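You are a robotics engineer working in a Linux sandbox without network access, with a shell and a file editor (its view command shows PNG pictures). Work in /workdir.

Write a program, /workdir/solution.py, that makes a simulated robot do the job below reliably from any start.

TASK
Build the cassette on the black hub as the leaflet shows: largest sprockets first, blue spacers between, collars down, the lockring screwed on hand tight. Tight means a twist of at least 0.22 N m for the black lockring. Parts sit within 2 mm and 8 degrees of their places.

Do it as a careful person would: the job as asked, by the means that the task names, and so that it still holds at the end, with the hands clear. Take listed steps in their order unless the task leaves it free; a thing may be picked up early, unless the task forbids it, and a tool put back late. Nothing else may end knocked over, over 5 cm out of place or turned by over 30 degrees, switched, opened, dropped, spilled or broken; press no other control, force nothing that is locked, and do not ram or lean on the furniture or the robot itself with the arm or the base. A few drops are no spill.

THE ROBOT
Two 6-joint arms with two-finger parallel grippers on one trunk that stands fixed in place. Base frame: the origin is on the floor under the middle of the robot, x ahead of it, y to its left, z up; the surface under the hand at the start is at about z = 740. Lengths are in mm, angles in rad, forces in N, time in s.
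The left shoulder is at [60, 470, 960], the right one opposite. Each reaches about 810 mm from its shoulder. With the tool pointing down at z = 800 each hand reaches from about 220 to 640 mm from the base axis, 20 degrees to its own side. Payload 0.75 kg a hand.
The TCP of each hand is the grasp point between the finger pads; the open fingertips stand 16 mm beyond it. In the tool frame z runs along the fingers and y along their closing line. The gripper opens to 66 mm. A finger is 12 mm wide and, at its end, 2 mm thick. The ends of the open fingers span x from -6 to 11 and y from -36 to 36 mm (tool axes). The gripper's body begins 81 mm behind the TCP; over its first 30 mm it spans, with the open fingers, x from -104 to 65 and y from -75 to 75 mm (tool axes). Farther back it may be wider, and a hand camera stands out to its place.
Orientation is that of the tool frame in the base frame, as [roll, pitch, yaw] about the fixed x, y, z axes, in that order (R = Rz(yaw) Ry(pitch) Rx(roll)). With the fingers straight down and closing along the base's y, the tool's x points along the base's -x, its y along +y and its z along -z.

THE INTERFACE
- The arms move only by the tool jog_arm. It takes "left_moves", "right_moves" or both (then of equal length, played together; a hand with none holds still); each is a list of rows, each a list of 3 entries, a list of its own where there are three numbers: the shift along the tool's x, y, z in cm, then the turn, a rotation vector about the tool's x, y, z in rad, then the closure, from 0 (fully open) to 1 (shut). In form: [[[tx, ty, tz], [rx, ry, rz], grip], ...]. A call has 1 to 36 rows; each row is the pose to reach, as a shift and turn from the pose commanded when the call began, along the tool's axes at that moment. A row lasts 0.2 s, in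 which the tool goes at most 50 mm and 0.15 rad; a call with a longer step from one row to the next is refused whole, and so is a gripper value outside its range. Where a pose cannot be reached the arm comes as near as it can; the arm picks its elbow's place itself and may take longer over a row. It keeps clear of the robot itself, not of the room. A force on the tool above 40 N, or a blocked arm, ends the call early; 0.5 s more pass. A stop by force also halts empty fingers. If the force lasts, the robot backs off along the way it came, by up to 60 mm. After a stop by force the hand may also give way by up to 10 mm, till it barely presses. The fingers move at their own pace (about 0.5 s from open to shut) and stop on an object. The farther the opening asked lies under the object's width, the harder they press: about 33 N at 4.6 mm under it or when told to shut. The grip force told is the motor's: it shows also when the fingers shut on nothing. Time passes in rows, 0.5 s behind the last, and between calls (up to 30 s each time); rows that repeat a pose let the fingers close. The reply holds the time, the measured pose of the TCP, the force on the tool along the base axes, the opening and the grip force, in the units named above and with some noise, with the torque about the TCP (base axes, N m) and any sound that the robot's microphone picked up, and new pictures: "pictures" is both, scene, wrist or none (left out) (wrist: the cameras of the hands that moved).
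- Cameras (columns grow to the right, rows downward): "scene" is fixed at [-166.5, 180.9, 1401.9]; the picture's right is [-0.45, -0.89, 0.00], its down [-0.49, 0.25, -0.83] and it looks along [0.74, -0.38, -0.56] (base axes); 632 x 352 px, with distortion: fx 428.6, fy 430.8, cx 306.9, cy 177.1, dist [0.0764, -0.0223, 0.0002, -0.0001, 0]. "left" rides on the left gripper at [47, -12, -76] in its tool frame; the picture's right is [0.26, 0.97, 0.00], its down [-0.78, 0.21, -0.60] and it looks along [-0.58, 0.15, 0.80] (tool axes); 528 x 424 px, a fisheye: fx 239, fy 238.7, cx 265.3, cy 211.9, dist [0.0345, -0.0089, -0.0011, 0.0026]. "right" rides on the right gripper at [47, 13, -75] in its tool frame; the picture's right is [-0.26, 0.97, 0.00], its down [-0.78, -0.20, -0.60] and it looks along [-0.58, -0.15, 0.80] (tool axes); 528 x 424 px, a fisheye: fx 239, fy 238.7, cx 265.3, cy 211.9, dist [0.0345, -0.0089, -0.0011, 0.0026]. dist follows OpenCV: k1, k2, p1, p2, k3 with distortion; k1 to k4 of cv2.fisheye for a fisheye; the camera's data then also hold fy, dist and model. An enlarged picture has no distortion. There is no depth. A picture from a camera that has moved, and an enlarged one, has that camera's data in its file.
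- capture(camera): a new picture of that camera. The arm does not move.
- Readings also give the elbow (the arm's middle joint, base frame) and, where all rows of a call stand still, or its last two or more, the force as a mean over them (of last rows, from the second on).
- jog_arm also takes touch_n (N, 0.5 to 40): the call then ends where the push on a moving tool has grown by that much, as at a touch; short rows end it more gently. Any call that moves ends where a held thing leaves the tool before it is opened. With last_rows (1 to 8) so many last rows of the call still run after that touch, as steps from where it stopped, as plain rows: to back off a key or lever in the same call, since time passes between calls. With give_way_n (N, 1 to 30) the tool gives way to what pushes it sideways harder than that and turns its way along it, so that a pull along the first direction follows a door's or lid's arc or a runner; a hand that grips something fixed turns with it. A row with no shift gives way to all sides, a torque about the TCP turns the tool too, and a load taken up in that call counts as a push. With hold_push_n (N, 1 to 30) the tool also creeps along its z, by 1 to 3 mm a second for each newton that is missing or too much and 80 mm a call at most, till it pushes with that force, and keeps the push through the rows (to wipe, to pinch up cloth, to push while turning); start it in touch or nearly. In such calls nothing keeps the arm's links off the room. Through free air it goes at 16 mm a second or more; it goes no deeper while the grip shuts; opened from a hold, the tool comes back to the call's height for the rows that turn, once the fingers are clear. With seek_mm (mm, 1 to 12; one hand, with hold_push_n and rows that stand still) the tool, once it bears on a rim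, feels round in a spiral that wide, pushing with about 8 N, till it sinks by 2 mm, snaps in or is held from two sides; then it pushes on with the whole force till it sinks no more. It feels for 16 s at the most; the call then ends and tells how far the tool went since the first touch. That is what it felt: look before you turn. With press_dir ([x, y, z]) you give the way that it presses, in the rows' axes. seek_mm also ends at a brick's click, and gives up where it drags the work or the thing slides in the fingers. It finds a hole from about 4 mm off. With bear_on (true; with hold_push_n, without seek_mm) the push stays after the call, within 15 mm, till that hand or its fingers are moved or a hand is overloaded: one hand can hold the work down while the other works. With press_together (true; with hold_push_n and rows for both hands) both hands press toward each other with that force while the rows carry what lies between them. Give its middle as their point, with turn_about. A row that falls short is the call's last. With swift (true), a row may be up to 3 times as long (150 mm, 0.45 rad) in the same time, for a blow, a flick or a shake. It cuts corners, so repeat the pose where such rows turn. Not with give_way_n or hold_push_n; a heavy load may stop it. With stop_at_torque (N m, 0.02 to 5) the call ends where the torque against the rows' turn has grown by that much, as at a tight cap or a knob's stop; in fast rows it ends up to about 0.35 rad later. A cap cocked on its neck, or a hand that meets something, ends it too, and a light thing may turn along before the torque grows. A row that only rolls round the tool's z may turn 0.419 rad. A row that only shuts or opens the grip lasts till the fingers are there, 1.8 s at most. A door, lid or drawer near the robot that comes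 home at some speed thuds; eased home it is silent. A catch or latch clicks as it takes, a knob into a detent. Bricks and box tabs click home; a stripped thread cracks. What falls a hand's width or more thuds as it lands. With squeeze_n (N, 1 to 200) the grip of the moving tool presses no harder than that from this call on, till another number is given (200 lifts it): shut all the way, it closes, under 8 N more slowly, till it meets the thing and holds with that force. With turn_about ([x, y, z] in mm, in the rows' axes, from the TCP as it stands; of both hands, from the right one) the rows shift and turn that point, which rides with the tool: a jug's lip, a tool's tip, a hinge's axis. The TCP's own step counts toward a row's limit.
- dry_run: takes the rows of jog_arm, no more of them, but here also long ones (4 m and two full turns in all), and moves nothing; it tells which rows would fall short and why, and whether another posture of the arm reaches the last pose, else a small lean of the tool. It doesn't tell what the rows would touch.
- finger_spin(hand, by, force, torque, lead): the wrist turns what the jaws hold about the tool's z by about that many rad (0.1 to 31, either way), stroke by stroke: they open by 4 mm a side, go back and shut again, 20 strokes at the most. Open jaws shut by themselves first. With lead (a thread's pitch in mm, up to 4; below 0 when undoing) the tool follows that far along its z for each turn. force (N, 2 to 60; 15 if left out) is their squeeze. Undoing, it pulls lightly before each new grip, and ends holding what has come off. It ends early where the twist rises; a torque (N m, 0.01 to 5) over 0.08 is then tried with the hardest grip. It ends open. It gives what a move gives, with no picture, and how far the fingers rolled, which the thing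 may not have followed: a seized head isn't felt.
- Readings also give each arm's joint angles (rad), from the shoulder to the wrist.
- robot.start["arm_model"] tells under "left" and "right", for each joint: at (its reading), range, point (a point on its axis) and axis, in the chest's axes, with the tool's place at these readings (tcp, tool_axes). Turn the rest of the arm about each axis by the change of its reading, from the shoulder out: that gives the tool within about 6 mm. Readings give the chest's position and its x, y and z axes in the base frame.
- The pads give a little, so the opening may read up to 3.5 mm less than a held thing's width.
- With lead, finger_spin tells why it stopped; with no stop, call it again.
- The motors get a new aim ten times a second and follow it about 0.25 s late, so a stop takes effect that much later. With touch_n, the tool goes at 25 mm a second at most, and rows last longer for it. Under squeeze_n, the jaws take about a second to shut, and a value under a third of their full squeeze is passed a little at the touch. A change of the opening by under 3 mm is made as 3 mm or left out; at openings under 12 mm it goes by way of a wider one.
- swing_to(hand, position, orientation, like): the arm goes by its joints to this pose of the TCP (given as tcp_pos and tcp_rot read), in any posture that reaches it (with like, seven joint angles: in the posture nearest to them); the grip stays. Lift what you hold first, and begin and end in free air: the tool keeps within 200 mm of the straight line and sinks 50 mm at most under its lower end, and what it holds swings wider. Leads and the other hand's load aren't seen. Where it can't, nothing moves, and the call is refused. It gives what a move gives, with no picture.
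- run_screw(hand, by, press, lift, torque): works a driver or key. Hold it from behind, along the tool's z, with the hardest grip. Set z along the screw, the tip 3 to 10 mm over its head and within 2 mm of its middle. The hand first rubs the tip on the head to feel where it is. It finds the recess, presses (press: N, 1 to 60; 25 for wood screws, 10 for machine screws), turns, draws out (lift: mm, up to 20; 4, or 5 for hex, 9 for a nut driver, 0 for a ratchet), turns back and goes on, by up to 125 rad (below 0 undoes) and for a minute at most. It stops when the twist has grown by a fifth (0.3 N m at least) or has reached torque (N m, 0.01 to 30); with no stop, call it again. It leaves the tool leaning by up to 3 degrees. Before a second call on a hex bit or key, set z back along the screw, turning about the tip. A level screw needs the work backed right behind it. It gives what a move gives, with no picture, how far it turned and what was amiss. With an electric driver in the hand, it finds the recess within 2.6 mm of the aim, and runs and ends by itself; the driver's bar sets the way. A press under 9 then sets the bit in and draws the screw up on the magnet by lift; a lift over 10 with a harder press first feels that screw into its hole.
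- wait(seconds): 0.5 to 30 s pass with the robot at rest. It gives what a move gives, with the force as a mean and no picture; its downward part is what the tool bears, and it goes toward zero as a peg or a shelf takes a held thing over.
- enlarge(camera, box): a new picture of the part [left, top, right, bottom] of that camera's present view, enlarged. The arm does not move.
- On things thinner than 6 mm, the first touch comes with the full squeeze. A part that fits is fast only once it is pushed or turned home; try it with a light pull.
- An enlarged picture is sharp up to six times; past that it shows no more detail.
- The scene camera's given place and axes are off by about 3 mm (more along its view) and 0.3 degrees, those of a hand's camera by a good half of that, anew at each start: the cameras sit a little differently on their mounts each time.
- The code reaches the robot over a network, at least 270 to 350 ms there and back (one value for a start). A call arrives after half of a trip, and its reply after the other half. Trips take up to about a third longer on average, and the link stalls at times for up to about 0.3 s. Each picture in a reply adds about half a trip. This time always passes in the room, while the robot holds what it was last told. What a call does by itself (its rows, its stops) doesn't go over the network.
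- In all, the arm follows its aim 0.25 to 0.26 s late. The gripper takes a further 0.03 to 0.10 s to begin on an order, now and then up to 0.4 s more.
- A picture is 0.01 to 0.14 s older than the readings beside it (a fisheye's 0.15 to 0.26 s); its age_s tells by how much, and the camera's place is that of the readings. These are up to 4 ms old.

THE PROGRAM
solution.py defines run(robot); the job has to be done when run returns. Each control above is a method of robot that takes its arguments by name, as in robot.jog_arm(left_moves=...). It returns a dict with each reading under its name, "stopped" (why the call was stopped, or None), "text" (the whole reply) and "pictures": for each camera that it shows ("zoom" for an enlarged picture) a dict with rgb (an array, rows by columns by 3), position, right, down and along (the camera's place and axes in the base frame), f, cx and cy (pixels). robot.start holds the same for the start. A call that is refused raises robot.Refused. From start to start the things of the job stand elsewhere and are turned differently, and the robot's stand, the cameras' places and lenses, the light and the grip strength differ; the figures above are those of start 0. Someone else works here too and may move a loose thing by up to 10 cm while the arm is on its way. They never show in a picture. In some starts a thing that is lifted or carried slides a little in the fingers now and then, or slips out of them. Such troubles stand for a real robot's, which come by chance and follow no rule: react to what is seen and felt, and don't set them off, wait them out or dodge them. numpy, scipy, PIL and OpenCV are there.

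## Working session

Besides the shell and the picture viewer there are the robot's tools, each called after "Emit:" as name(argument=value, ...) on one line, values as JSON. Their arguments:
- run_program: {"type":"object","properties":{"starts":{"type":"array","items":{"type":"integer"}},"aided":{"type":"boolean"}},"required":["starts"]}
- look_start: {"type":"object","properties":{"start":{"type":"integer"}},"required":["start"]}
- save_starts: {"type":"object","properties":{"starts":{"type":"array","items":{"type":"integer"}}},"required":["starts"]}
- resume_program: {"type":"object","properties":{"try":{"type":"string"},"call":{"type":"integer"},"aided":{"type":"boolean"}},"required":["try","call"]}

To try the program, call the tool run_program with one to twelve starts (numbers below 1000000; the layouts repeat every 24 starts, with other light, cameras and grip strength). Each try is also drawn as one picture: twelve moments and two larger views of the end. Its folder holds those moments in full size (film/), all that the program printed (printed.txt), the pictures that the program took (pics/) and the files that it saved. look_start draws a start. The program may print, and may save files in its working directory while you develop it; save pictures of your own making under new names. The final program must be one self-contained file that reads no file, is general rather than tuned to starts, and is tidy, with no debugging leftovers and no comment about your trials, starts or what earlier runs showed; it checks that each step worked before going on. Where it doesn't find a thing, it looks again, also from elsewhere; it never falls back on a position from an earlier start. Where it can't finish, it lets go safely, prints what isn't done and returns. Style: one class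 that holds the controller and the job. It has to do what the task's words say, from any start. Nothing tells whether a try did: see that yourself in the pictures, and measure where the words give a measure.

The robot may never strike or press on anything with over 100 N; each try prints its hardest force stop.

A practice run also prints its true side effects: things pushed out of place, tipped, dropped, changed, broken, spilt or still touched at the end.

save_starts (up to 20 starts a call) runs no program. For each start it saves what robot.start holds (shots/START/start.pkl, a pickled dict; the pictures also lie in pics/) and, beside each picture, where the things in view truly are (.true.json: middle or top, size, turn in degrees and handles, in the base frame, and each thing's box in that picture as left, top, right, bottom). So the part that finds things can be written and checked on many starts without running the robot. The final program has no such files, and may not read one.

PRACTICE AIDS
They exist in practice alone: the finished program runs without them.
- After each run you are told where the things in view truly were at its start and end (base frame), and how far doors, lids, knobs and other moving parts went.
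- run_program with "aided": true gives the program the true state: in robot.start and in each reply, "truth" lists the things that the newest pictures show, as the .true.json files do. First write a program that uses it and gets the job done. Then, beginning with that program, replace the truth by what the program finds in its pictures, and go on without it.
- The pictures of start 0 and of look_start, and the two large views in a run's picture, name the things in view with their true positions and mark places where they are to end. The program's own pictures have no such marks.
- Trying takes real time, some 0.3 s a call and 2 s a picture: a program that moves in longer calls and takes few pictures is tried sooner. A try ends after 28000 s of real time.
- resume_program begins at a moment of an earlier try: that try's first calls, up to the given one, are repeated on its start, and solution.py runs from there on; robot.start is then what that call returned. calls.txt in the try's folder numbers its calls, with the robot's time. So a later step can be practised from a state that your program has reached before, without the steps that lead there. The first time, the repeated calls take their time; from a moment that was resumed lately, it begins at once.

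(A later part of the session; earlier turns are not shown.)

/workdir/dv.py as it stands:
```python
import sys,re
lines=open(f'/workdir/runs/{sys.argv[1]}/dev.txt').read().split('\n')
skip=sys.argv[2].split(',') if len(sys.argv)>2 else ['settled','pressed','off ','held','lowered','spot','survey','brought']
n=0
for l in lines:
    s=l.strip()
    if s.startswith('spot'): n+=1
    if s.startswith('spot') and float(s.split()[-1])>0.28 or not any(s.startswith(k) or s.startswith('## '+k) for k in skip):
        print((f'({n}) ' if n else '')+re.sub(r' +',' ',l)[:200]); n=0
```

View /workdir/runs/046_start105/film.png

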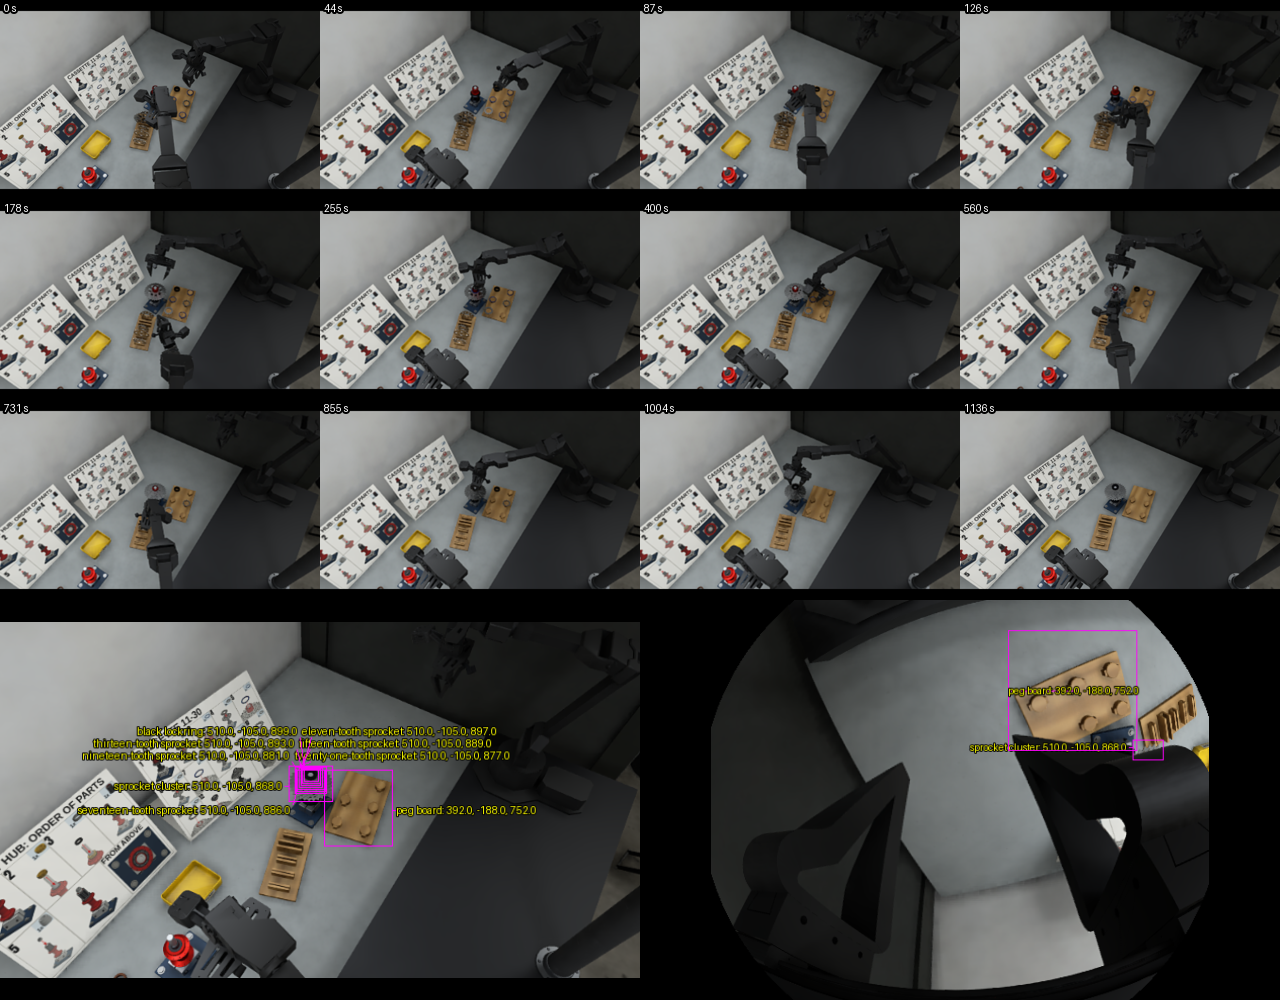

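Emit:
run_program(starts=[112,113,114,115,116,117,118,119,120,121,122,123])

```text
start 112: the program ran to its end; ended at 1099 s after 505 calls; force stops 0; side effects: none; picture: runs/047_start112/film.png
truly, at the start (base frame, mm): sprocket cluster middle [420.0, 59.0, 812.0], turned 82.0 degrees; blue spacer middle [570.0, -240.0, 763.0], turned -114.0 degrees; twenty-one-tooth sprocket middle [430.0, 139.0, 794.0], turned -8.0 degrees; blue spacer middle [500.0, -395.0, 763.0], turned -114.0 degrees; nineteen-tooth sprocket middle [413.0, 20.0, 790.0], turned -8.0 degrees; blue spacer middle [612.0, -351.0, 763.0], turned -114.0 degrees; seventeen-tooth sprocket middle [436.0, 179.0, 786.0], turned -8.0 degrees; fifteen-tooth sprocket middle [426.0, 100.0, 782.0], turned -98.0 degrees; thirteen-tooth sprocket middle [646.0, -274.0, 764.0], turned -114.0 degrees; eleven-tooth sprocket middle [535.0, -317.0, 764.0], turned -114.0 degrees; black lockring middle [577.0, -429.0, 757.0], turned -114.0 degrees; sprocket holder middle [426.0, 99.0, 759.0], turned -98.0 degrees; yellow scrap tray middle [620.0, 290.0, 755.0], turned -90.0 degrees
truly, at the end (base frame, mm): sprocket cluster middle [510.0, -105.0, 868.0], turned -90.0 degrees; twenty-one-tooth sprocket middle [510.0, -105.0, 877.0], turned -49.0 degrees; blue spacer middle [510.0, -106.0, 883.0], turned -150.0 degrees; nineteen-tooth sprocket middle [510.0, -105.0, 881.0], turned -90.0 degrees; blue spacer middle [510.0, -105.0, 879.0], turned -99.0 degrees; seventeen-tooth sprocket middle [510.0, -105.0, 885.0], turned -50.0 degrees; fifteen-tooth sprocket middle [510.0, -105.0, 888.0], turned -50.0 degrees; thirteen-tooth sprocket middle [510.0, -105.0, 893.0], turned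 -90.0 degrees; eleven-tooth sprocket middle [510.0, -105.0, 897.0], turned -130.0 degrees; black lockring middle [510.0, -105.0, 899.0], turned 150.0 degrees; new ratchet ring middle [470.0, 550.0, 744.0], turned -90.0 degrees; black freehub body middle [500.0, 615.0, 760.0], turned -90.0 degrees; ratchet spring middle [540.0, 550.0, 743.0], turned -90.0 degrees; peg board middle [573.0, -334.0, 752.0], turned -114.0 degrees
The cassette is built and its lockring is tight.

start 113: the program ran to its end; ended at 1175 s after 558 calls; force stops 0; side effects: none; picture: runs/047_start113/film.png
truly, at the start (base frame, mm): sprocket cluster middle [442.0, 43.0, 812.0], turned 77.0 degrees; blue spacer middle [344.0, -193.0, 763.0], turned -54.0 degrees; twenty-one-tooth sprocket middle [459.0, 122.0, 794.0], turned -13.0 degrees; blue spacer middle [444.0, -331.0, 763.0], turned -54.0 degrees; nineteen-tooth sprocket middle [432.0, 5.0, 790.0], turned -13.0 degrees; blue spacer middle [462.0, -213.0, 763.0], turned -54.0 degrees; seventeen-tooth sprocket middle [468.0, 161.0, 786.0], turned -13.0 degrees; fifteen-tooth sprocket middle [452.0, 83.0, 782.0], turned -103.0 degrees; thirteen-tooth sprocket middle [413.0, -144.0, 764.0], turned -54.0 degrees; eleven-tooth sprocket middle [394.0, -262.0, 764.0], turned -54.0 degrees; black lockring middle [512.0, -282.0, 757.0], turned -54.0 degrees; sprocket holder middle [452.0, 83.0, 759.0], turned -103.0 degrees; peg board middle [428.0, -237.0, 752.0], turned -54.0 degrees; yellow scrap tray middle [620.0, 290.0, 755.0], turned -90.0 degrees
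truly, at the end (base frame, mm): sprocket cluster middle [510.0, -105.0, 868.0], turned -90.0 degrees; blue spacer middle [510.0, -105.0, 875.0], turned 40.0 degrees; twenty-one-tooth sprocket middle [510.0, -105.0, 877.0], turned -50.0 degrees; blue spacer middle [510.0, -105.0, 883.0], turned 59.0 degrees; nineteen-tooth sprocket middle [510.0, -105.0, 881.0], turned -90.0 degrees; blue spacer middle [510.0, -105.0, 879.0], turned -121.0 degrees; seventeen-tooth sprocket middle [510.0, -105.0, 885.0], turned -50.0 degrees; fifteen-tooth sprocket middle [510.0, -105.0, 888.0], turned -90.0 degrees; thirteen-tooth sprocket middle [510.0, -105.0, 893.0], turned -10.0 degrees; eleven-tooth sprocket middle [510.0, -106.0, 897.0], turned 70.0 degrees; black lockring middle [510.0, -105.0, 899.0], turned -138.0 degrees; peg board middle [428.0, -237.0, 752.0], turned -54.0 degrees
The cassette is built and its lockring is tight.

start 114: the program ran to its end; ended at 1132 s after 574 calls; force stops 0; side effects: none; picture: runs/047_start114/film.png
truly, at the start (base frame, mm): sprocket cluster middle [524.0, 53.0, 812.0], turned 98.0 degrees; blue spacer middle [334.0, -151.0, 763.0], turned -76.0 degrees; twenty-one-tooth sprocket middle [511.0, 133.0, 794.0], turned 8.0 degrees; blue spacer middle [374.0, -317.0, 763.0], turned -76.0 degrees; nineteen-tooth sprocket middle [528.0, 14.0, 790.0], turned 8.0 degrees; blue spacer middle [435.0, -214.0, 763.0], turned -76.0 degrees; seventeen-tooth sprocket middle [506.0, 173.0, 786.0], turned 8.0 degrees; fifteen-tooth sprocket middle [518.0, 94.0, 782.0], turned -82.0 degrees; thirteen-tooth sprocket middle [415.0, -132.0, 764.0], turned -76.0 degrees; eleven-tooth sprocket middle [354.0, -234.0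, 764.0], turned -76.0 degrees; black lockring middle [455.0, -297.0, 757.0], turned -76.0 degrees; peg board middle [395.0, -224.0, 752.0], turned -76.0 degrees; sprocket holder middle [518.0, 94.0, 759.0], turned -82.0 degrees; yellow scrap tray middle [620.0, 290.0, 755.0], turned -90.0 degrees
truly, at the end (base frame, mm): sprocket cluster middle [510.0, -105.0, 868.0], turned -90.0 degrees; blue spacer middle [510.0, -105.0, 875.0], turned 0.0 degrees; twenty-one-tooth sprocket middle [510.0, -105.0, 877.0], turned -90.0 degrees; nineteen-tooth sprocket middle [510.0, -105.0, 881.0], turned -90.0 degrees; blue spacer middle [510.0, -105.0, 879.0], turned -140.0 degrees; seventeen-tooth sprocket middle [510.0, -105.0, 885.0], turned -91.0 degrees; fifteen-tooth sprocket middle [510.0, -105.0, 888.0], turned -91.0 degrees; thirteen-tooth sprocket middle [510.0, -105.0, 892.0], turned -91.0 degrees; eleven-tooth sprocket middle [510.0, -105.0, 897.0], turned 29.0 degrees; black lockring middle [510.0, -105.0, 899.0], turned 85.0 degrees; peg board middle [395.0, -224.0, 752.0], turned -76.0 degrees; new ratchet ring middle [470.0, 550.0, 744.0], turned -90.0 degrees; black freehub body middle [500.0, 615.0, 760.0], turned -90.0 degrees; ratchet spring middle [540.0, 550.0, 743.0], turned -90.0 degrees
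The cassette is built and its lockring is tight.

start 115: the program ran to its end; ended at 1132 s after 555 calls; force stops 2, the hardest at 40 N; side effects: none; picture: runs/047_start115/film.png
truly, at the start (base frame, mm): sprocket cluster middle [429.0, -5.0, 812.0], turned 57.0 degrees; blue spacer middle [391.0, -201.0, 763.0], turned -117.0 degrees; twenty-one-tooth sprocket middle [472.0, 64.0, 794.0], turned -33.0 degrees; blue spacer middle [315.0, -353.0, 763.0], turned -117.0 degrees; nineteen-tooth sprocket middle [406.0, -37.0, 790.0], turned -33.0 degrees; blue spacer middle [428.0, -315.0, 763.0], turned -117.0 degrees; seventeen-tooth sprocket middle [495.0, 97.0, 786.0], turned -33.0 degrees; fifteen-tooth sprocket middle [452.0, 30.0, 782.0], turned -123.0 degrees; thirteen-tooth sprocket middle [466.0, -239.0, 764.0], turned -117.0 degrees; eleven-tooth sprocket middle [353.0, -277.0, 764.0], turned -117.0 degrees; black lockring middle [390.0, -391.0, 757.0], turned -117.0 degrees; sprocket holder middle [452.0, 29.0, 759.0], turned -123.0 degrees; peg board middle [390.0, -296.0, 752.0], turned -117.0 degrees; yellow scrap tray middle [620.0, 290.0, 755.0], turned -90.0 degrees
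truly, at the end (base frame, mm): sprocket cluster middle [510.0, -105.0, 868.0], turned -90.0 degrees; twenty-one-tooth sprocket middle [510.0, -105.0, 877.0], turned -90.0 degrees; nineteen-tooth sprocket middle [510.0, -105.0, 881.0], turned -90.0 degrees; blue spacer middle [510.0, -105.0, 879.0], turned 0.0 degrees; seventeen-tooth sprocket middle [510.0, -105.0, 885.0], turned -90.0 degrees; fifteen-tooth sprocket middle [510.0, -105.0, 888.0], turned -90.0 degrees; thirteen-tooth sprocket middle [510.0, -105.0, 893.0], turned -169.0 degrees; eleven-tooth sprocket middle [510.0, -105.0, 897.0], turned -10.0 degrees; black lockring middle [510.0, -105.0, 899.0], turned -106.0 degrees; peg board middle [389.0, -297.0, 752.0], turned -117.0 degrees; black freehub body middle [500.0, 615.0, 760.0], turned -90.0 degrees
Trouble: stopped in row 13 (left hand): the force on the tool passed its limit at 40 N (the readings are from after the stop); the commanded pose is now the measured one
Trouble: the freehub is not to be seen
The cassette is built and its lockring is tight.

start 116: the program ran to its end; ended at 1067 s after 501 calls; force stops 0; side effects: none; picture: runs/047_start116/film.png
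truly, at the start (base frame, mm): sprocket cluster middle [463.0, 80.0, 812.0], turned 106.0 degrees; blue spacer middle [520.0, -237.0, 763.0], turned -94.0 degrees; twenty-one-tooth sprocket middle [439.0, 158.0, 794.0], turned 16.0 degrees; blue spacer middle [509.0, -407.0, 763.0], turned -94.0 degrees; nineteen-tooth sprocket middle [472.0, 42.0, 790.0], turned 16.0 degrees; blue spacer middle [598.0, -328.0, 763.0], turned -94.0 degrees; seventeen-tooth sprocket middle [429.0, 197.0, 786.0], turned 16.0 degrees; fifteen-tooth sprocket middle [452.0, 120.0, 782.0], turned -74.0 degrees; thirteen-tooth sprocket middle [604.0, -243.0, 764.0], turned -94.0 degrees; eleven-tooth sprocket middle [514.0, -322.0, 764.0], turned -94.0 degrees; black lockring middle [592.0, -413.0, 757.0], turned -94.0 degrees; sprocket holder middle [452.0, 120.0, 759.0], turned -74.0 degrees; yellow scrap tray middle [620.0, 290.0, 755.0], turned -90.0 degrees
truly, at the end (base frame, mm): sprocket cluster middle [510.0, -105.0, 868.0], turned -90.0 degrees; blue spacer middle [510.0, -105.0, 875.0], turned -100.0 degrees; twenty-one-tooth sprocket middle [510.0, -105.0, 877.0], turned -50.0 degrees; blue spacer middle [510.0, -105.0, 883.0], turned -118.0 degrees; nineteen-tooth sprocket middle [510.0, -105.0, 881.0], turned -90.0 degrees; blue spacer middle [510.0, -105.0, 879.0], turned -100.0 degrees; seventeen-tooth sprocket middle [510.0, -105.0, 885.0], turned -50.0 degrees; fifteen-tooth sprocket middle [510.0, -105.0, 888.0], turned -50.0 degrees; thirteen-tooth sprocket middle [510.0, -105.0, 893.0], turned -90.0 degrees; eleven-tooth sprocket middle [510.0, -105.0, 897.0], turned -50.0 degrees; black lockring middle [510.0, -105.0, 899.0], turned 176.0 degrees; peg board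 middle [556.0, -325.0, 752.0], turned -94.0 degrees
Trouble: the fingers missed the lockring
The cassette is built and its lockring is tight.

start 117: the program ran to its end; ended at 1069 s after 504 calls; force stops 0; side effects: none; picture: runs/047_start117/film.png
truly, at the start (base frame, mm): sprocket cluster middle [465.0, 49.0, 812.0], turned 108.0 degrees; blue spacer middle [408.0, -244.0, 763.0], turned -100.0 degrees; twenty-one-tooth sprocket middle [438.0, 125.0, 794.0], turned 18.0 degrees; blue spacer middle [379.0, -411.0, 763.0], turned -100.0 degrees; nineteen-tooth sprocket middle [476.0, 11.0, 790.0], turned 18.0 degrees; blue spacer middle [476.0, -342.0, 763.0], turned -100.0 degrees; seventeen-tooth sprocket middle [426.0, 163.0, 786.0], turned 18.0 degrees; fifteen-tooth sprocket middle [452.0, 88.0, 782.0], turned -72.0 degrees; thirteen-tooth sprocket middle [490.0, -258.0, 764.0], turned -100.0 degrees; eleven-tooth sprocket middle [393.0, -327.0, 764.0], turned -100.0 degrees; black lockring middle [462.0, -425.0, 757.0], turned -100.0 degrees; sprocket holder middle [452.0, 88.0, 759.0], turned -72.0 degrees; peg board middle [435.0, -335.0, 752.0], turned -100.0 degrees; yellow scrap tray middle [620.0, 290.0, 755.0], turned -90.0 degrees
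truly, at the end (base frame, mm): sprocket cluster middle [510.0, -105.0, 868.0], turned -91.0 degrees; blue spacer middle [510.0, -105.0, 875.0], turned 179.0 degrees; twenty-one-tooth sprocket middle [510.0, -105.0, 877.0], turned -51.0 degrees; blue spacer middle [510.0, -105.0, 883.0], turned 40.0 degrees; nineteen-tooth sprocket middle [510.0, -106.0, 881.0], turned -90.0 degrees; blue spacer middle [510.0, -105.0, 879.0], turned -151.0 degrees; seventeen-tooth sprocket middle [510.0, -105.0, 885.0], turned -92.0 degrees; fifteen-tooth sprocket middle [510.0, -105.0, 888.0], turned -91.0 degrees; thirteen-tooth sprocket middle [510.0, -105.0, 892.0], turned -131.0 degrees; eleven-tooth sprocket middle [510.0, -105.0, 897.0], turned 28.0 degrees; black lockring middle [510.0, -105.0, 899.0], turned -22.0 degrees; peg board middle [434.0, -335.0, 752.0], turned -100.0 degrees
The cassette is built and its lockring is tight.

start 118: the program ran to its end; ended at 1113 s after 563 calls; force stops 0; side effects: none; picture: runs/047_start118/film.png
truly, at the start (base frame, mm): sprocket cluster middle [446.0, 18.0, 812.0], turned 104.0 degrees; blue spacer middle [458.0, -300.0, 763.0], turned -61.0 degrees; twenty-one-tooth sprocket middle [424.0, 96.0, 794.0], turned 14.0 degrees; blue spacer middle [540.0, -450.0, 763.0], turned -61.0 degrees; nineteen-tooth sprocket middle [454.0, -20.0, 790.0], turned 14.0 degrees; blue spacer middle [573.0, -335.0, 763.0], turned -61.0 degrees; seventeen-tooth sprocket middle [415.0, 135.0, 786.0], turned 14.0 degrees; fifteen-tooth sprocket middle [436.0, 59.0, 782.0], turned -76.0 degrees; thirteen-tooth sprocket middle [532.0, -260.0, 764.0], turned -61.0 degrees; eleven-tooth sprocket middle [499.0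, -375.0, 764.0], turned -61.0 degrees; black lockring middle [613.0, -410.0, 757.0], turned -61.0 degrees; sprocket holder middle [436.0, 58.0, 759.0], turned -76.0 degrees; peg board middle [536.0, -355.0, 752.0], turned -61.0 degrees
truly, at the end (base frame, mm): sprocket cluster middle [510.0, -105.0, 868.0], turned -90.0 degrees; blue spacer middle [510.0, -105.0, 875.0], turned -120.0 degrees; twenty-one-tooth sprocket middle [510.0, -105.0, 877.0], turned -50.0 degrees; blue spacer middle [510.0, -105.0, 883.0], turned -93.0 degrees; nineteen-tooth sprocket middle [510.0, -105.0, 881.0], turned -90.0 degrees; blue spacer middle [510.0, -105.0, 879.0], turned 0.0 degrees; seventeen-tooth sprocket middle [510.0, -105.0, 885.0], turned -91.0 degrees; fifteen-tooth sprocket middle [510.0, -105.0, 888.0], turned -91.0 degrees; thirteen-tooth sprocket middle [510.0, -105.0, 893.0], turned -50.0 degrees; eleven-tooth sprocket middle [510.0, -105.0, 897.0], turned 30.0 degrees; black lockring middle [510.0, -105.0, 899.0], turned -155.0 degrees; peg board middle [536.0, -355.0, 752.0], turned -61.0 degrees
Trouble: the third spacer left the fingers
The cassette is built and its lockring is tight.

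start 119: the program ran to its end; ended at 1326 s after 614 calls; force stops 1, the hardest at 50 N; side effects: none; picture: runs/047_start119/film.png
truly, at the start (base frame, mm): sprocket cluster middle [471.0, 53.0, 812.0], turned 100.0 degrees; blue spacer middle [518.0, -268.0, 763.0], turned -127.0 degrees; twenty-one-tooth sprocket middle [454.0, 132.0, 794.0], turned 10.0 degrees; blue spacer middle [415.0, -403.0, 763.0], turned -127.0 degrees; nineteen-tooth sprocket middle [476.0, 14.0, 790.0], turned 10.0 degrees; blue spacer middle [533.0, -387.0, 763.0], turned -127.0 degrees; seventeen-tooth sprocket middle [448.0, 172.0, 786.0], turned 10.0 degrees; fifteen-tooth sprocket middle [463.0, 94.0, 782.0], turned -80.0 degrees; thirteen-tooth sprocket middle [585.0, -319.0, 764.0], turned -127.0 degrees; eleven-tooth sprocket middle [466.0, -336.0, 764.0], turned -127.0 degrees; black lockring middle [481.0, -454.0, 757.0], turned -127.0 degrees; sprocket holder middle [463.0, 93.0, 759.0], turned -80.0 degrees; peg board middle [500.0, -361.0, 752.0], turned -127.0 degrees
truly, at the end (base frame, mm): sprocket cluster middle [510.0, -105.0, 868.0], turned -89.0 degrees; blue spacer middle [510.0, -105.0, 875.0], turned -128.0 degrees; twenty-one-tooth sprocket middle [510.0, -105.0, 877.0], turned -90.0 degrees; blue spacer middle [510.0, -105.0, 883.0], turned 2.0 degrees; nineteen-tooth sprocket middle [510.0, -105.0, 881.0], turned -90.0 degrees; blue spacer middle [510.0, -105.0, 879.0], turned -139.0 degrees; seventeen-tooth sprocket middle [510.0, -105.0, 885.0], turned -51.0 degrees; fifteen-tooth sprocket middle [510.0, -105.0, 888.0], turned -91.0 degrees; thirteen-tooth sprocket middle [510.0, -105.0, 893.0], turned -131.0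 degrees; eleven-tooth sprocket middle [510.0, -105.0, 897.0], turned -171.0 degrees; black lockring middle [510.0, -105.0, 899.0], turned 76.0 degrees; peg board middle [499.0, -361.0, 752.0], turned -127.0 degrees; new ratchet ring middle [470.0, 550.0, 744.0], turned -90.0 degrees
Trouble: stopped in row 16 (left hand): the arm was blocked; the commanded pose is now the measured one
Trouble: stopped in row 1 (left hand): the arm was blocked; the commanded pose is now the measured one
Trouble: stopped in row 17 (left hand): the arm was blocked; the commanded pose is now the measured one
Trouble: stopped in row 7 (left hand): the arm was blocked; the commanded pose is now the measured one
Trouble: stopped in row 24 (left hand): the arm was blocked; the commanded pose is now the measured one
Trouble: stopped in row 6 (left hand): the arm was blocked; the commanded pose is now the measured one
Trouble: stopped in row 2 (left hand): the arm was blocked; the commanded pose is now the measured one
Trouble: stopped in row 7 (left hand): the arm was blocked; the commanded pose is now the measured one
Trouble: stopped in row 8 (left hand): the arm was blocked; the commanded pose is now the measured one
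Trouble: stopped in row 17 (left hand): the arm was blocked; the commanded pose is now the measured one
Trouble: stopped in row 7 (right hand): the force on the tool passed its limit at 50 N (the readings are from after the stop); the commanded pose is now the measured one
The cassette is built and its lockring is tight.

start 120: the program ran to its end; ended at 1077 s after 496 calls; force stops 0; side effects: none; picture: runs/047_start120/film.png
truly, at the start (base frame, mm): sprocket cluster middle [429.0, 17.0, 812.0], turned 105.0 degrees; blue spacer middle [427.0, -197.0, 763.0], turned -98.0 degrees; twenty-one-tooth sprocket middle [405.0, 94.0, 794.0], turned 15.0 degrees; blue spacer middle [404.0, -365.0, 763.0], turned -98.0 degrees; nineteen-tooth sprocket middle [437.0, -21.0, 790.0], turned 15.0 degrees; blue spacer middle [499.0, -292.0, 763.0], turned -98.0 degrees; seventeen-tooth sprocket middle [396.0, 133.0, 786.0], turned 15.0 degrees; fifteen-tooth sprocket middle [418.0, 57.0, 782.0], turned -75.0 degrees; thirteen-tooth sprocket middle [510.0, -208.0, 764.0], turned -98.0 degrees; eleven-tooth sprocket middle [416.0, -281.0, 764.0], turned -98.0 degrees; black lockring middle [488.0, -377.0, 757.0], turned -98.0 degrees; peg board middle [457.0, -287.0, 752.0], turned -98.0 degrees; sprocket holder middle [418.0, 56.0, 759.0], turned -75.0 degrees
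truly, at the end (base frame, mm): sprocket cluster middle [510.0, -106.0, 868.0], turned -90.0 degrees; blue spacer middle [510.0, -105.0, 875.0], turned -140.0 degrees; twenty-one-tooth sprocket middle [510.0, -105.0, 877.0], turned -90.0 degrees; blue spacer middle [510.0, -105.0, 883.0], turned -170.0 degrees; nineteen-tooth sprocket middle [510.0, -105.0, 881.0], turned -90.0 degrees; blue spacer middle [510.0, -106.0, 879.0], turned -110.0 degrees; seventeen-tooth sprocket middle [510.0, -105.0, 886.0], turned -50.0 degrees; fifteen-tooth sprocket middle [510.0, -105.0, 889.0], turned -50.0 degrees; thirteen-tooth sprocket middle [510.0, -105.0, 893.0], turned -130.0 degrees; eleven-tooth sprocket middle [510.0, -105.0, 897.0], turned -9.0 degrees; black lockring middle [510.0, -105.0, 899.0], turned -20.0 degrees; peg board middle [457.0, -287.0, 752.0], turned -98.0 degrees
The cassette is built and its lockring is tight.

start 121: the program ran to its end; ended at 1826 s after 748 calls; force stops 0; side effects: none; picture: runs/047_start121/film.png
truly, at the start (base frame, mm): sprocket cluster middle [441.0, 16.0, 812.0], turned 62.0 degrees; blue spacer middle [418.0, -252.0, 763.0], turned -86.0 degrees; twenty-one-tooth sprocket middle [477.0, 89.0, 794.0], turned -28.0 degrees; blue spacer middle [429.0, -421.0, 763.0], turned -86.0 degrees; nineteen-tooth sprocket middle [421.0, -17.0, 790.0], turned -28.0 degrees; blue spacer middle [507.0, -331.0, 763.0], turned -86.0 degrees; seventeen-tooth sprocket middle [497.0, 124.0, 786.0], turned -28.0 degrees; fifteen-tooth sprocket middle [461.0, 53.0, 782.0], turned -118.0 degrees; thirteen-tooth sprocket middle [501.0, -246.0, 764.0], turned -86.0 degrees; eleven-tooth sprocket middle [423.0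, -337.0, 764.0], turned -86.0 degrees; black lockring middle [513.0, -416.0, 757.0], turned -86.0 degrees; sprocket holder middle [460.0, 52.0, 759.0], turned -118.0 degrees; peg board middle [465.0, -334.0, 752.0], turned -86.0 degrees; cassette leaflet middle [709.0, -112.0, 873.0], turned -81.0 degrees
truly, at the end (base frame, mm): sprocket cluster middle [510.0, -105.0, 868.0], turned -90.0 degrees; blue spacer middle [510.0, -105.0, 875.0], turned -151.0 degrees; twenty-one-tooth sprocket middle [510.0, -105.0, 877.0], turned -91.0 degrees; blue spacer middle [510.0, -105.0, 883.0], turned -151.0 degrees; nineteen-tooth sprocket middle [510.0, -105.0, 881.0], turned -91.0 degrees; blue spacer middle [510.0, -105.0, 879.0], turned -111.0 degrees; seventeen-tooth sprocket middle [510.0, -105.0, 885.0], turned -50.0 degrees; fifteen-tooth sprocket middle [510.0, -105.0, 888.0], turned -90.0 degrees; thirteen-tooth sprocket middle [510.0, -105.0, 893.0], turned -90.0 degrees; eleven-tooth sprocket middle [296.0, -130.0, 742.0], turned 74.0 degrees; black lockring middle [512.0, -416.0, 757.0], turned -86.0 degrees; peg board middle [465.0, -334.0, 752.0], turned -86.0 degrees; new ratchet ring middle [470.0, 550.0, 744.0], turned -90.0 degrees; black freehub body middle [500.0, 615.0, 760.0], turned -90.0 degrees; ratchet spring middle [540.0, 550.0, 743.0], turned -90.0 degrees
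Trouble: the 11-tooth sprocket left the fingers
Trouble: the 11-tooth sprocket is not in its place
Trouble: the 11-tooth sprocket is not in its place
Trouble: the 11-tooth sprocket is not in its place
Trouble: there is no room to grip the 11-tooth sprocket
Trouble: the 11-tooth sprocket is not in its place
Trouble: the 11-tooth sprocket is not in its place
Trouble: there is no room to grip the 11-tooth sprocket
Trouble: the 11-tooth sprocket lay where it could not be gripped
Trouble: the 11-tooth sprocket lay where it could not be gripped
Trouble: the 11-tooth sprocket is not in its place
Trouble: there is no room to grip the 11-tooth sprocket
Trouble: there is no room to grip the 11-tooth sprocket
Trouble: there is no room to grip the 11-tooth sprocket
Trouble: the 11-tooth sprocket is not in its place
Trouble: the 11-tooth sprocket lay where it could not be gripped
Trouble: there is no room to grip the 11-tooth sprocket
Trouble: there is no room to grip the 11-tooth sprocket
Trouble: there is no room to grip the 11-tooth sprocket
Trouble: the 11-tooth sprocket lay where it could not be gripped
Not done, because the 11-tooth sprocket lay where it could not be gripped. Still to fit: 11-tooth sprocket, lockring

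start 122: the program ran to its end; ended at 2041 s after 870 calls; force stops 9, the hardest at 40 N; side effects: none; picture: runs/047_start122/film.png
truly, at the start (base frame, mm): sprocket cluster middle [437.0, 36.0, 812.0], turned 103.0 degrees; blue spacer middle [495.0, -282.0, 763.0], turned -86.0 degrees; twenty-one-tooth sprocket middle [418.0, 115.0, 794.0], turned 13.0 degrees; blue spacer middle [506.0, -451.0, 763.0], turned -86.0 degrees; nineteen-tooth sprocket middle [444.0, -2.0, 790.0], turned 13.0 degrees; blue spacer middle [585.0, -361.0, 763.0], turned -86.0 degrees; seventeen-tooth sprocket middle [410.0, 154.0, 786.0], turned 13.0 degrees; fifteen-tooth sprocket middle [428.0, 77.0, 782.0], turned -77.0 degrees; thirteen-tooth sprocket middle [579.0, -276.0, 764.0], turned -86.0 degrees; eleven-tooth sprocket middle [501.0, -366.0, 764.0], turned -86.0 degrees; black lockring middle [590.0, -446.0, 757.0], turned -86.0 degrees; sprocket holder middle [428.0, 76.0, 759.0], turned -77.0 degrees; peg board middle [543.0, -364.0, 752.0], turned -86.0 degrees
truly, at the end (base frame, mm): sprocket cluster middle [510.0, -105.0, 868.0], turned -50.0 degrees; blue spacer middle [510.0, -105.0, 875.0], turned -100.0 degrees; twenty-one-tooth sprocket middle [510.0, -105.0, 877.0], turned -50.0 degrees; blue spacer middle [510.0, -105.0, 883.0], turned -97.0 degrees; nineteen-tooth sprocket middle [510.0, -105.0, 881.0], turned -90.0 degrees; blue spacer middle [510.0, -105.0, 879.0], turned -100.0 degrees; seventeen-tooth sprocket middle [510.0, -105.0, 885.0], turned -50.0 degrees; fifteen-tooth sprocket middle [510.0, -105.0, 888.0], turned -90.0 degrees; thirteen-tooth sprocket middle [510.0, -105.0, 893.0], turned -90.0 degrees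; eleven-tooth sprocket middle [510.0, -105.0, 897.0], turned -10.0 degrees; black lockring middle [545.0, -408.0, 757.0], turned -85.0 degrees; peg board middle [542.0, -363.0, 752.0], turned -86.0 degrees
Trouble: the lockring is not in its place
Trouble: the lockring lay where it could not be gripped
Trouble: the lockring is not in its place
Trouble: the lockring lay where it could not be gripped
Trouble: stopped in row 10 (right hand): the force on the tool passed its limit at 40 N (the readings are from after the stop); the commanded pose is now the measured one
Trouble: there is no room to grip the lockring
Trouble: there is no room to grip the lockring
Trouble: there is no room to grip the lockring
Trouble: the lockring lay where it could not be gripped
Trouble: the lockring is not in its place
Trouble: stopped in row 6 (right hand): the force on the tool passed its limit at 40 N (the readings are from after the stop); the commanded pose is now the measured one
Trouble: stopped in row 7 (right hand): the force on the tool passed its limit at 40 N (the readings are from after the stop); the commanded pose is now the measured one
Trouble: stopped in row 7 (right hand): the force on the tool passed its limit at 40 N (the readings are from after the stop); the commanded pose is now the measured one
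Trouble: stopped in row 7 (right hand): the force on the tool passed its limit at 40 N (the readings are from after the stop); the commanded pose is now the measured one
Trouble: the lockring lay where it could not be gripped
Trouble: the lockring is not in its place
Trouble: there is no room to grip the lockring
Trouble: the lockring is not in its place
Trouble: there is no room to grip the lockring
Trouble: the lockring is not in its place
Not done, because the lockring is not in its place. Still to fit: lockring

start 123: the program ran to its end; ended at 1009 s after 465 calls; force stops 0; side effects: none; picture: runs/047_start123/film.png
truly, at the start (base frame, mm): sprocket cluster middle [522.0, 44.0, 812.0], turned 95.0 degrees; blue spacer middle [434.0, -287.0, 763.0], turned -61.0 degrees; twenty-one-tooth sprocket middle [513.0, 124.0, 794.0], turned 5.0 degrees; blue spacer middle [516.0, -435.0, 763.0], turned -61.0 degrees; nineteen-tooth sprocket middle [523.0, 5.0, 790.0], turned 5.0 degrees; blue spacer middle [548.0, -320.0, 763.0], turned -61.0 degrees; seventeen-tooth sprocket middle [510.0, 164.0, 786.0], turned 5.0 degrees; fifteen-tooth sprocket middle [518.0, 85.0, 782.0], turned -85.0 degrees; thirteen-tooth sprocket middle [507.0, -246.0, 764.0], turned -61.0 degrees; eleven-tooth sprocket middle [475.0, -361.0, 764.0], turned -61.0 degrees; black lockring middle [590.0, -394.0, 757.0], turned -61.0 degrees; peg board middle [512.0, -341.0, 752.0], turned -61.0 degrees; sprocket holder middle [518.0, 84.0, 759.0], turned -85.0 degrees
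truly, at the end (base frame, mm): sprocket cluster middle [510.0, -105.0, 868.0], turned -90.0 degrees; blue spacer middle [510.0, -105.0, 875.0], turned 37.0 degrees; twenty-one-tooth sprocket middle [510.0, -106.0, 877.0], turned -90.0 degrees; blue spacer middle [510.0, -105.0, 883.0], turned 43.0 degrees; nineteen-tooth sprocket middle [510.0, -105.0, 881.0], turned -90.0 degrees; blue spacer middle [510.0, -105.0, 879.0], turned 1.0 degrees; seventeen-tooth sprocket middle [510.0, -105.0, 885.0], turned -91.0 degrees; fifteen-tooth sprocket middle [510.0, -105.0, 888.0], turned -91.0 degrees; thirteen-tooth sprocket middle [510.0, -105.0, 893.0], turned -91.0 degrees; eleven-tooth sprocket middle [510.0, -105.0, 897.0], turned -131.0 degrees; black lockring middle [510.0, -105.0, 899.0], turned -174.0 degrees; peg board middle [512.0, -341.0, 752.0], turned -61.0 degrees
The cassette is built and its lockring is tight.
```

```bash
cd /workdir && python3 dv.py 047_start121 | sed -n '/done 13-tooth/,$p' | cut -c1-190
```

```text
## done 13-tooth sprocket call 348 t 751.8 real 967
 grasp right rim True 0.0 1.0 0.89 0.72 84.76
 close [ 0.71 -1.18 0.16] [ 0.07 -0.1 0.04] 0.71
 take right rim True 0.0 1.0 0.89 0.72
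 gripped 46.0 23.8 [-0.06 0.58 0.31] [-3.7, -1.3, -0.9]
call 363 jog_arm t 784.9 STOP stopped in row 6 (right hand): the held thing left the tool; the commanded pose is now the measured one [] [301.8, 421.1, 1081.2] [507.5, -108.9, 937.2]
call 363 heard thud
TROUBLE the 11-tooth sprocket left the fingers
(52)  confirm [605.21 -57.45 763.9 ] [-0.96 -0.18 0.2 ] 0.11
(1)  grasp right face False 0.0 1.0 0.33 None 3.33
 close [-10.13 -1.39 -1.42] [ -1.62 -4.2 167.52] 0.08
 close [ 7.91 1.02 -0.41] [ 0.22 -0.4 -103.35] 0.08
TROUBLE the 11-tooth sprocket is not in its place
(2)  confirm [ 638.5 -178.44 770.43] [-0.94 -0.02 0.35] 0.09
(10)  grasp right rim True 0.0 0.12 0.22 0.62 2.99
 close [-0.21 4.37 -1.82] [-0.12 0.55 89.67] 0.12
 close [-0.2 -0.25 -0.4 ] [ 0.54 -1.28 -127.07] 0.09
TROUBLE the 11-tooth sprocket is not in its place
(1)  grasp right face False 0.0 1.0 0.39 None 3.89
 close [ 6.42 -10.11 -2.89] [-0.59 -0.44 1.98] 0.11
 close [ 8.67 0.43 -4.08] [ 1.1 0.76 -161.68] 0.17
TROUBLE the 11-tooth sprocket is not in its place
(18) TROUBLE there is no room to grip the 11-tooth sprocket
(1)  grasp right face False 0.0 1.0 0.19 None 1.92
 close [ 2.4 -7.56 7.1 ] [ 0.64 -0.47 53.54] 0.08
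 close [ 3. 1.7 -7.26] [-0.02 -0.52 33.85] 0.08
TROUBLE the 11-tooth sprocket is not in its place
(5)  grasp right rim False 2.5 0.04 0.03 None 0.01
 close [ 5.05 1.96 10.2 ] [-0.89 -0.27 31.7 ] 0.07
 close [-1.03 0.26 10.29] [-0.88 -0.08 92.89] 0.04
TROUBLE the 11-tooth sprocket is not in its place
(5) TROUBLE there is no room to grip the 11-tooth sprocket
(2)  drag right 3.0 0.07 [ 0.6 0.48 -0.64] [ 0.09 -0.84 -0.54] [-23.49 -8.55 0. ]
 close [-2.27 3.76 -5.72] [ 0.73 0.84 101.88] 0.07
 close [ -3.45 -14.13 -14.76] [ 0.75 -0. -119.38] 0.1
TROUBLE the 11-tooth sprocket lay where it could not be gripped
(6)  confirm [ 608.44 -220.86 801.61] [-0.13 -0.14 0.98] 0.05
(19)  drag right 3.0 0.07 [ 0.43 0.63 -0.64] [-0.84 0.02 -0.54] [-13.89 -78.78 0. ]
 route lacks right 14.77 3 [138.34 -8.48]
 close [-4.71 6.84 -3.23] [ 0.57 -0.38 -111.53] 0.15
 route lacks right 1.75 2 [-18.74 -11.43]
 close [ 1.63 -1.94 0.73] [ -0.23 0.68 -34.47] 0.12
TROUBLE the 11-tooth sprocket lay where it could not be gripped
(1)  grasp right face False 0.0 1.0 0.09 None 0.91
 close [ 5.07 5.45 -0.09] [ -0.42 -0.46 -50.55] 0.18
TROUBLE the 11-tooth sprocket is not in its place
(1)  confirm [657.76 -33.2 760.72] [0.6 0.58 0.55] 0.14
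(6)  confirm [631.32 26.19 791.72] [-0.14 0.12 -0.98] 0.1
(2) TROUBLE there is no room to grip the 11-tooth sprocket
(1) TROUBLE there is no room to grip the 11-tooth sprocket
(7)  confirm [664.41 46.66 750.76] [0.75 0.2 0.63] 0.09
(11) TROUBLE there is no room to grip the 11-tooth sprocket
(4)  grasp left face False 0.0 1.0 0.21 None 4.29
 close [-6.68 -1.46 6.26] [ 3.07 1.54 -116.26] 0.07
TROUBLE the 11-tooth sprocket is not in its place
(3)  drag left 3.0 0.07 [ 0.59 -0.49 -0.64] [-0.8 -0.26 -0.54] [ 8.68 49.24 0. ]
 close [-3.82 11.17 -1.26] [ 1.17 -0.6 -119.18] 0.13
 close [-4.99 15.35 -0.47] [ 0.6 1.1 157.21] 0.12
TROUBLE the 11-tooth sprocket lay where it could not be gripped
(4)  confirm [625.91 39.06 772.11] [ 0. -0.01 1. ] 0.12
(6) TROUBLE there is no room to grip the 11-tooth sprocket
(8) TROUBLE there is no room to grip the 11-tooth sprocket
(1) TROUBLE there is no room to grip the 11-tooth sprocket
(6)  drag right 12.2 0.5 [ 0.55 0.53 -0.64] [-0.16 0.82 0.54] [-75.18 -27.36 0. ]
 close [-11.11 14.52 -3.53] [ -0.41 -0.46 117.15] 0.1
 close [ 5.86 -1.64 4.48] [ -0.67 0.38 -126.3 ] 0.11
TROUBLE the 11-tooth sprocket lay where it could not be gripped
## end call 748 t 1826.0 real 2289
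```

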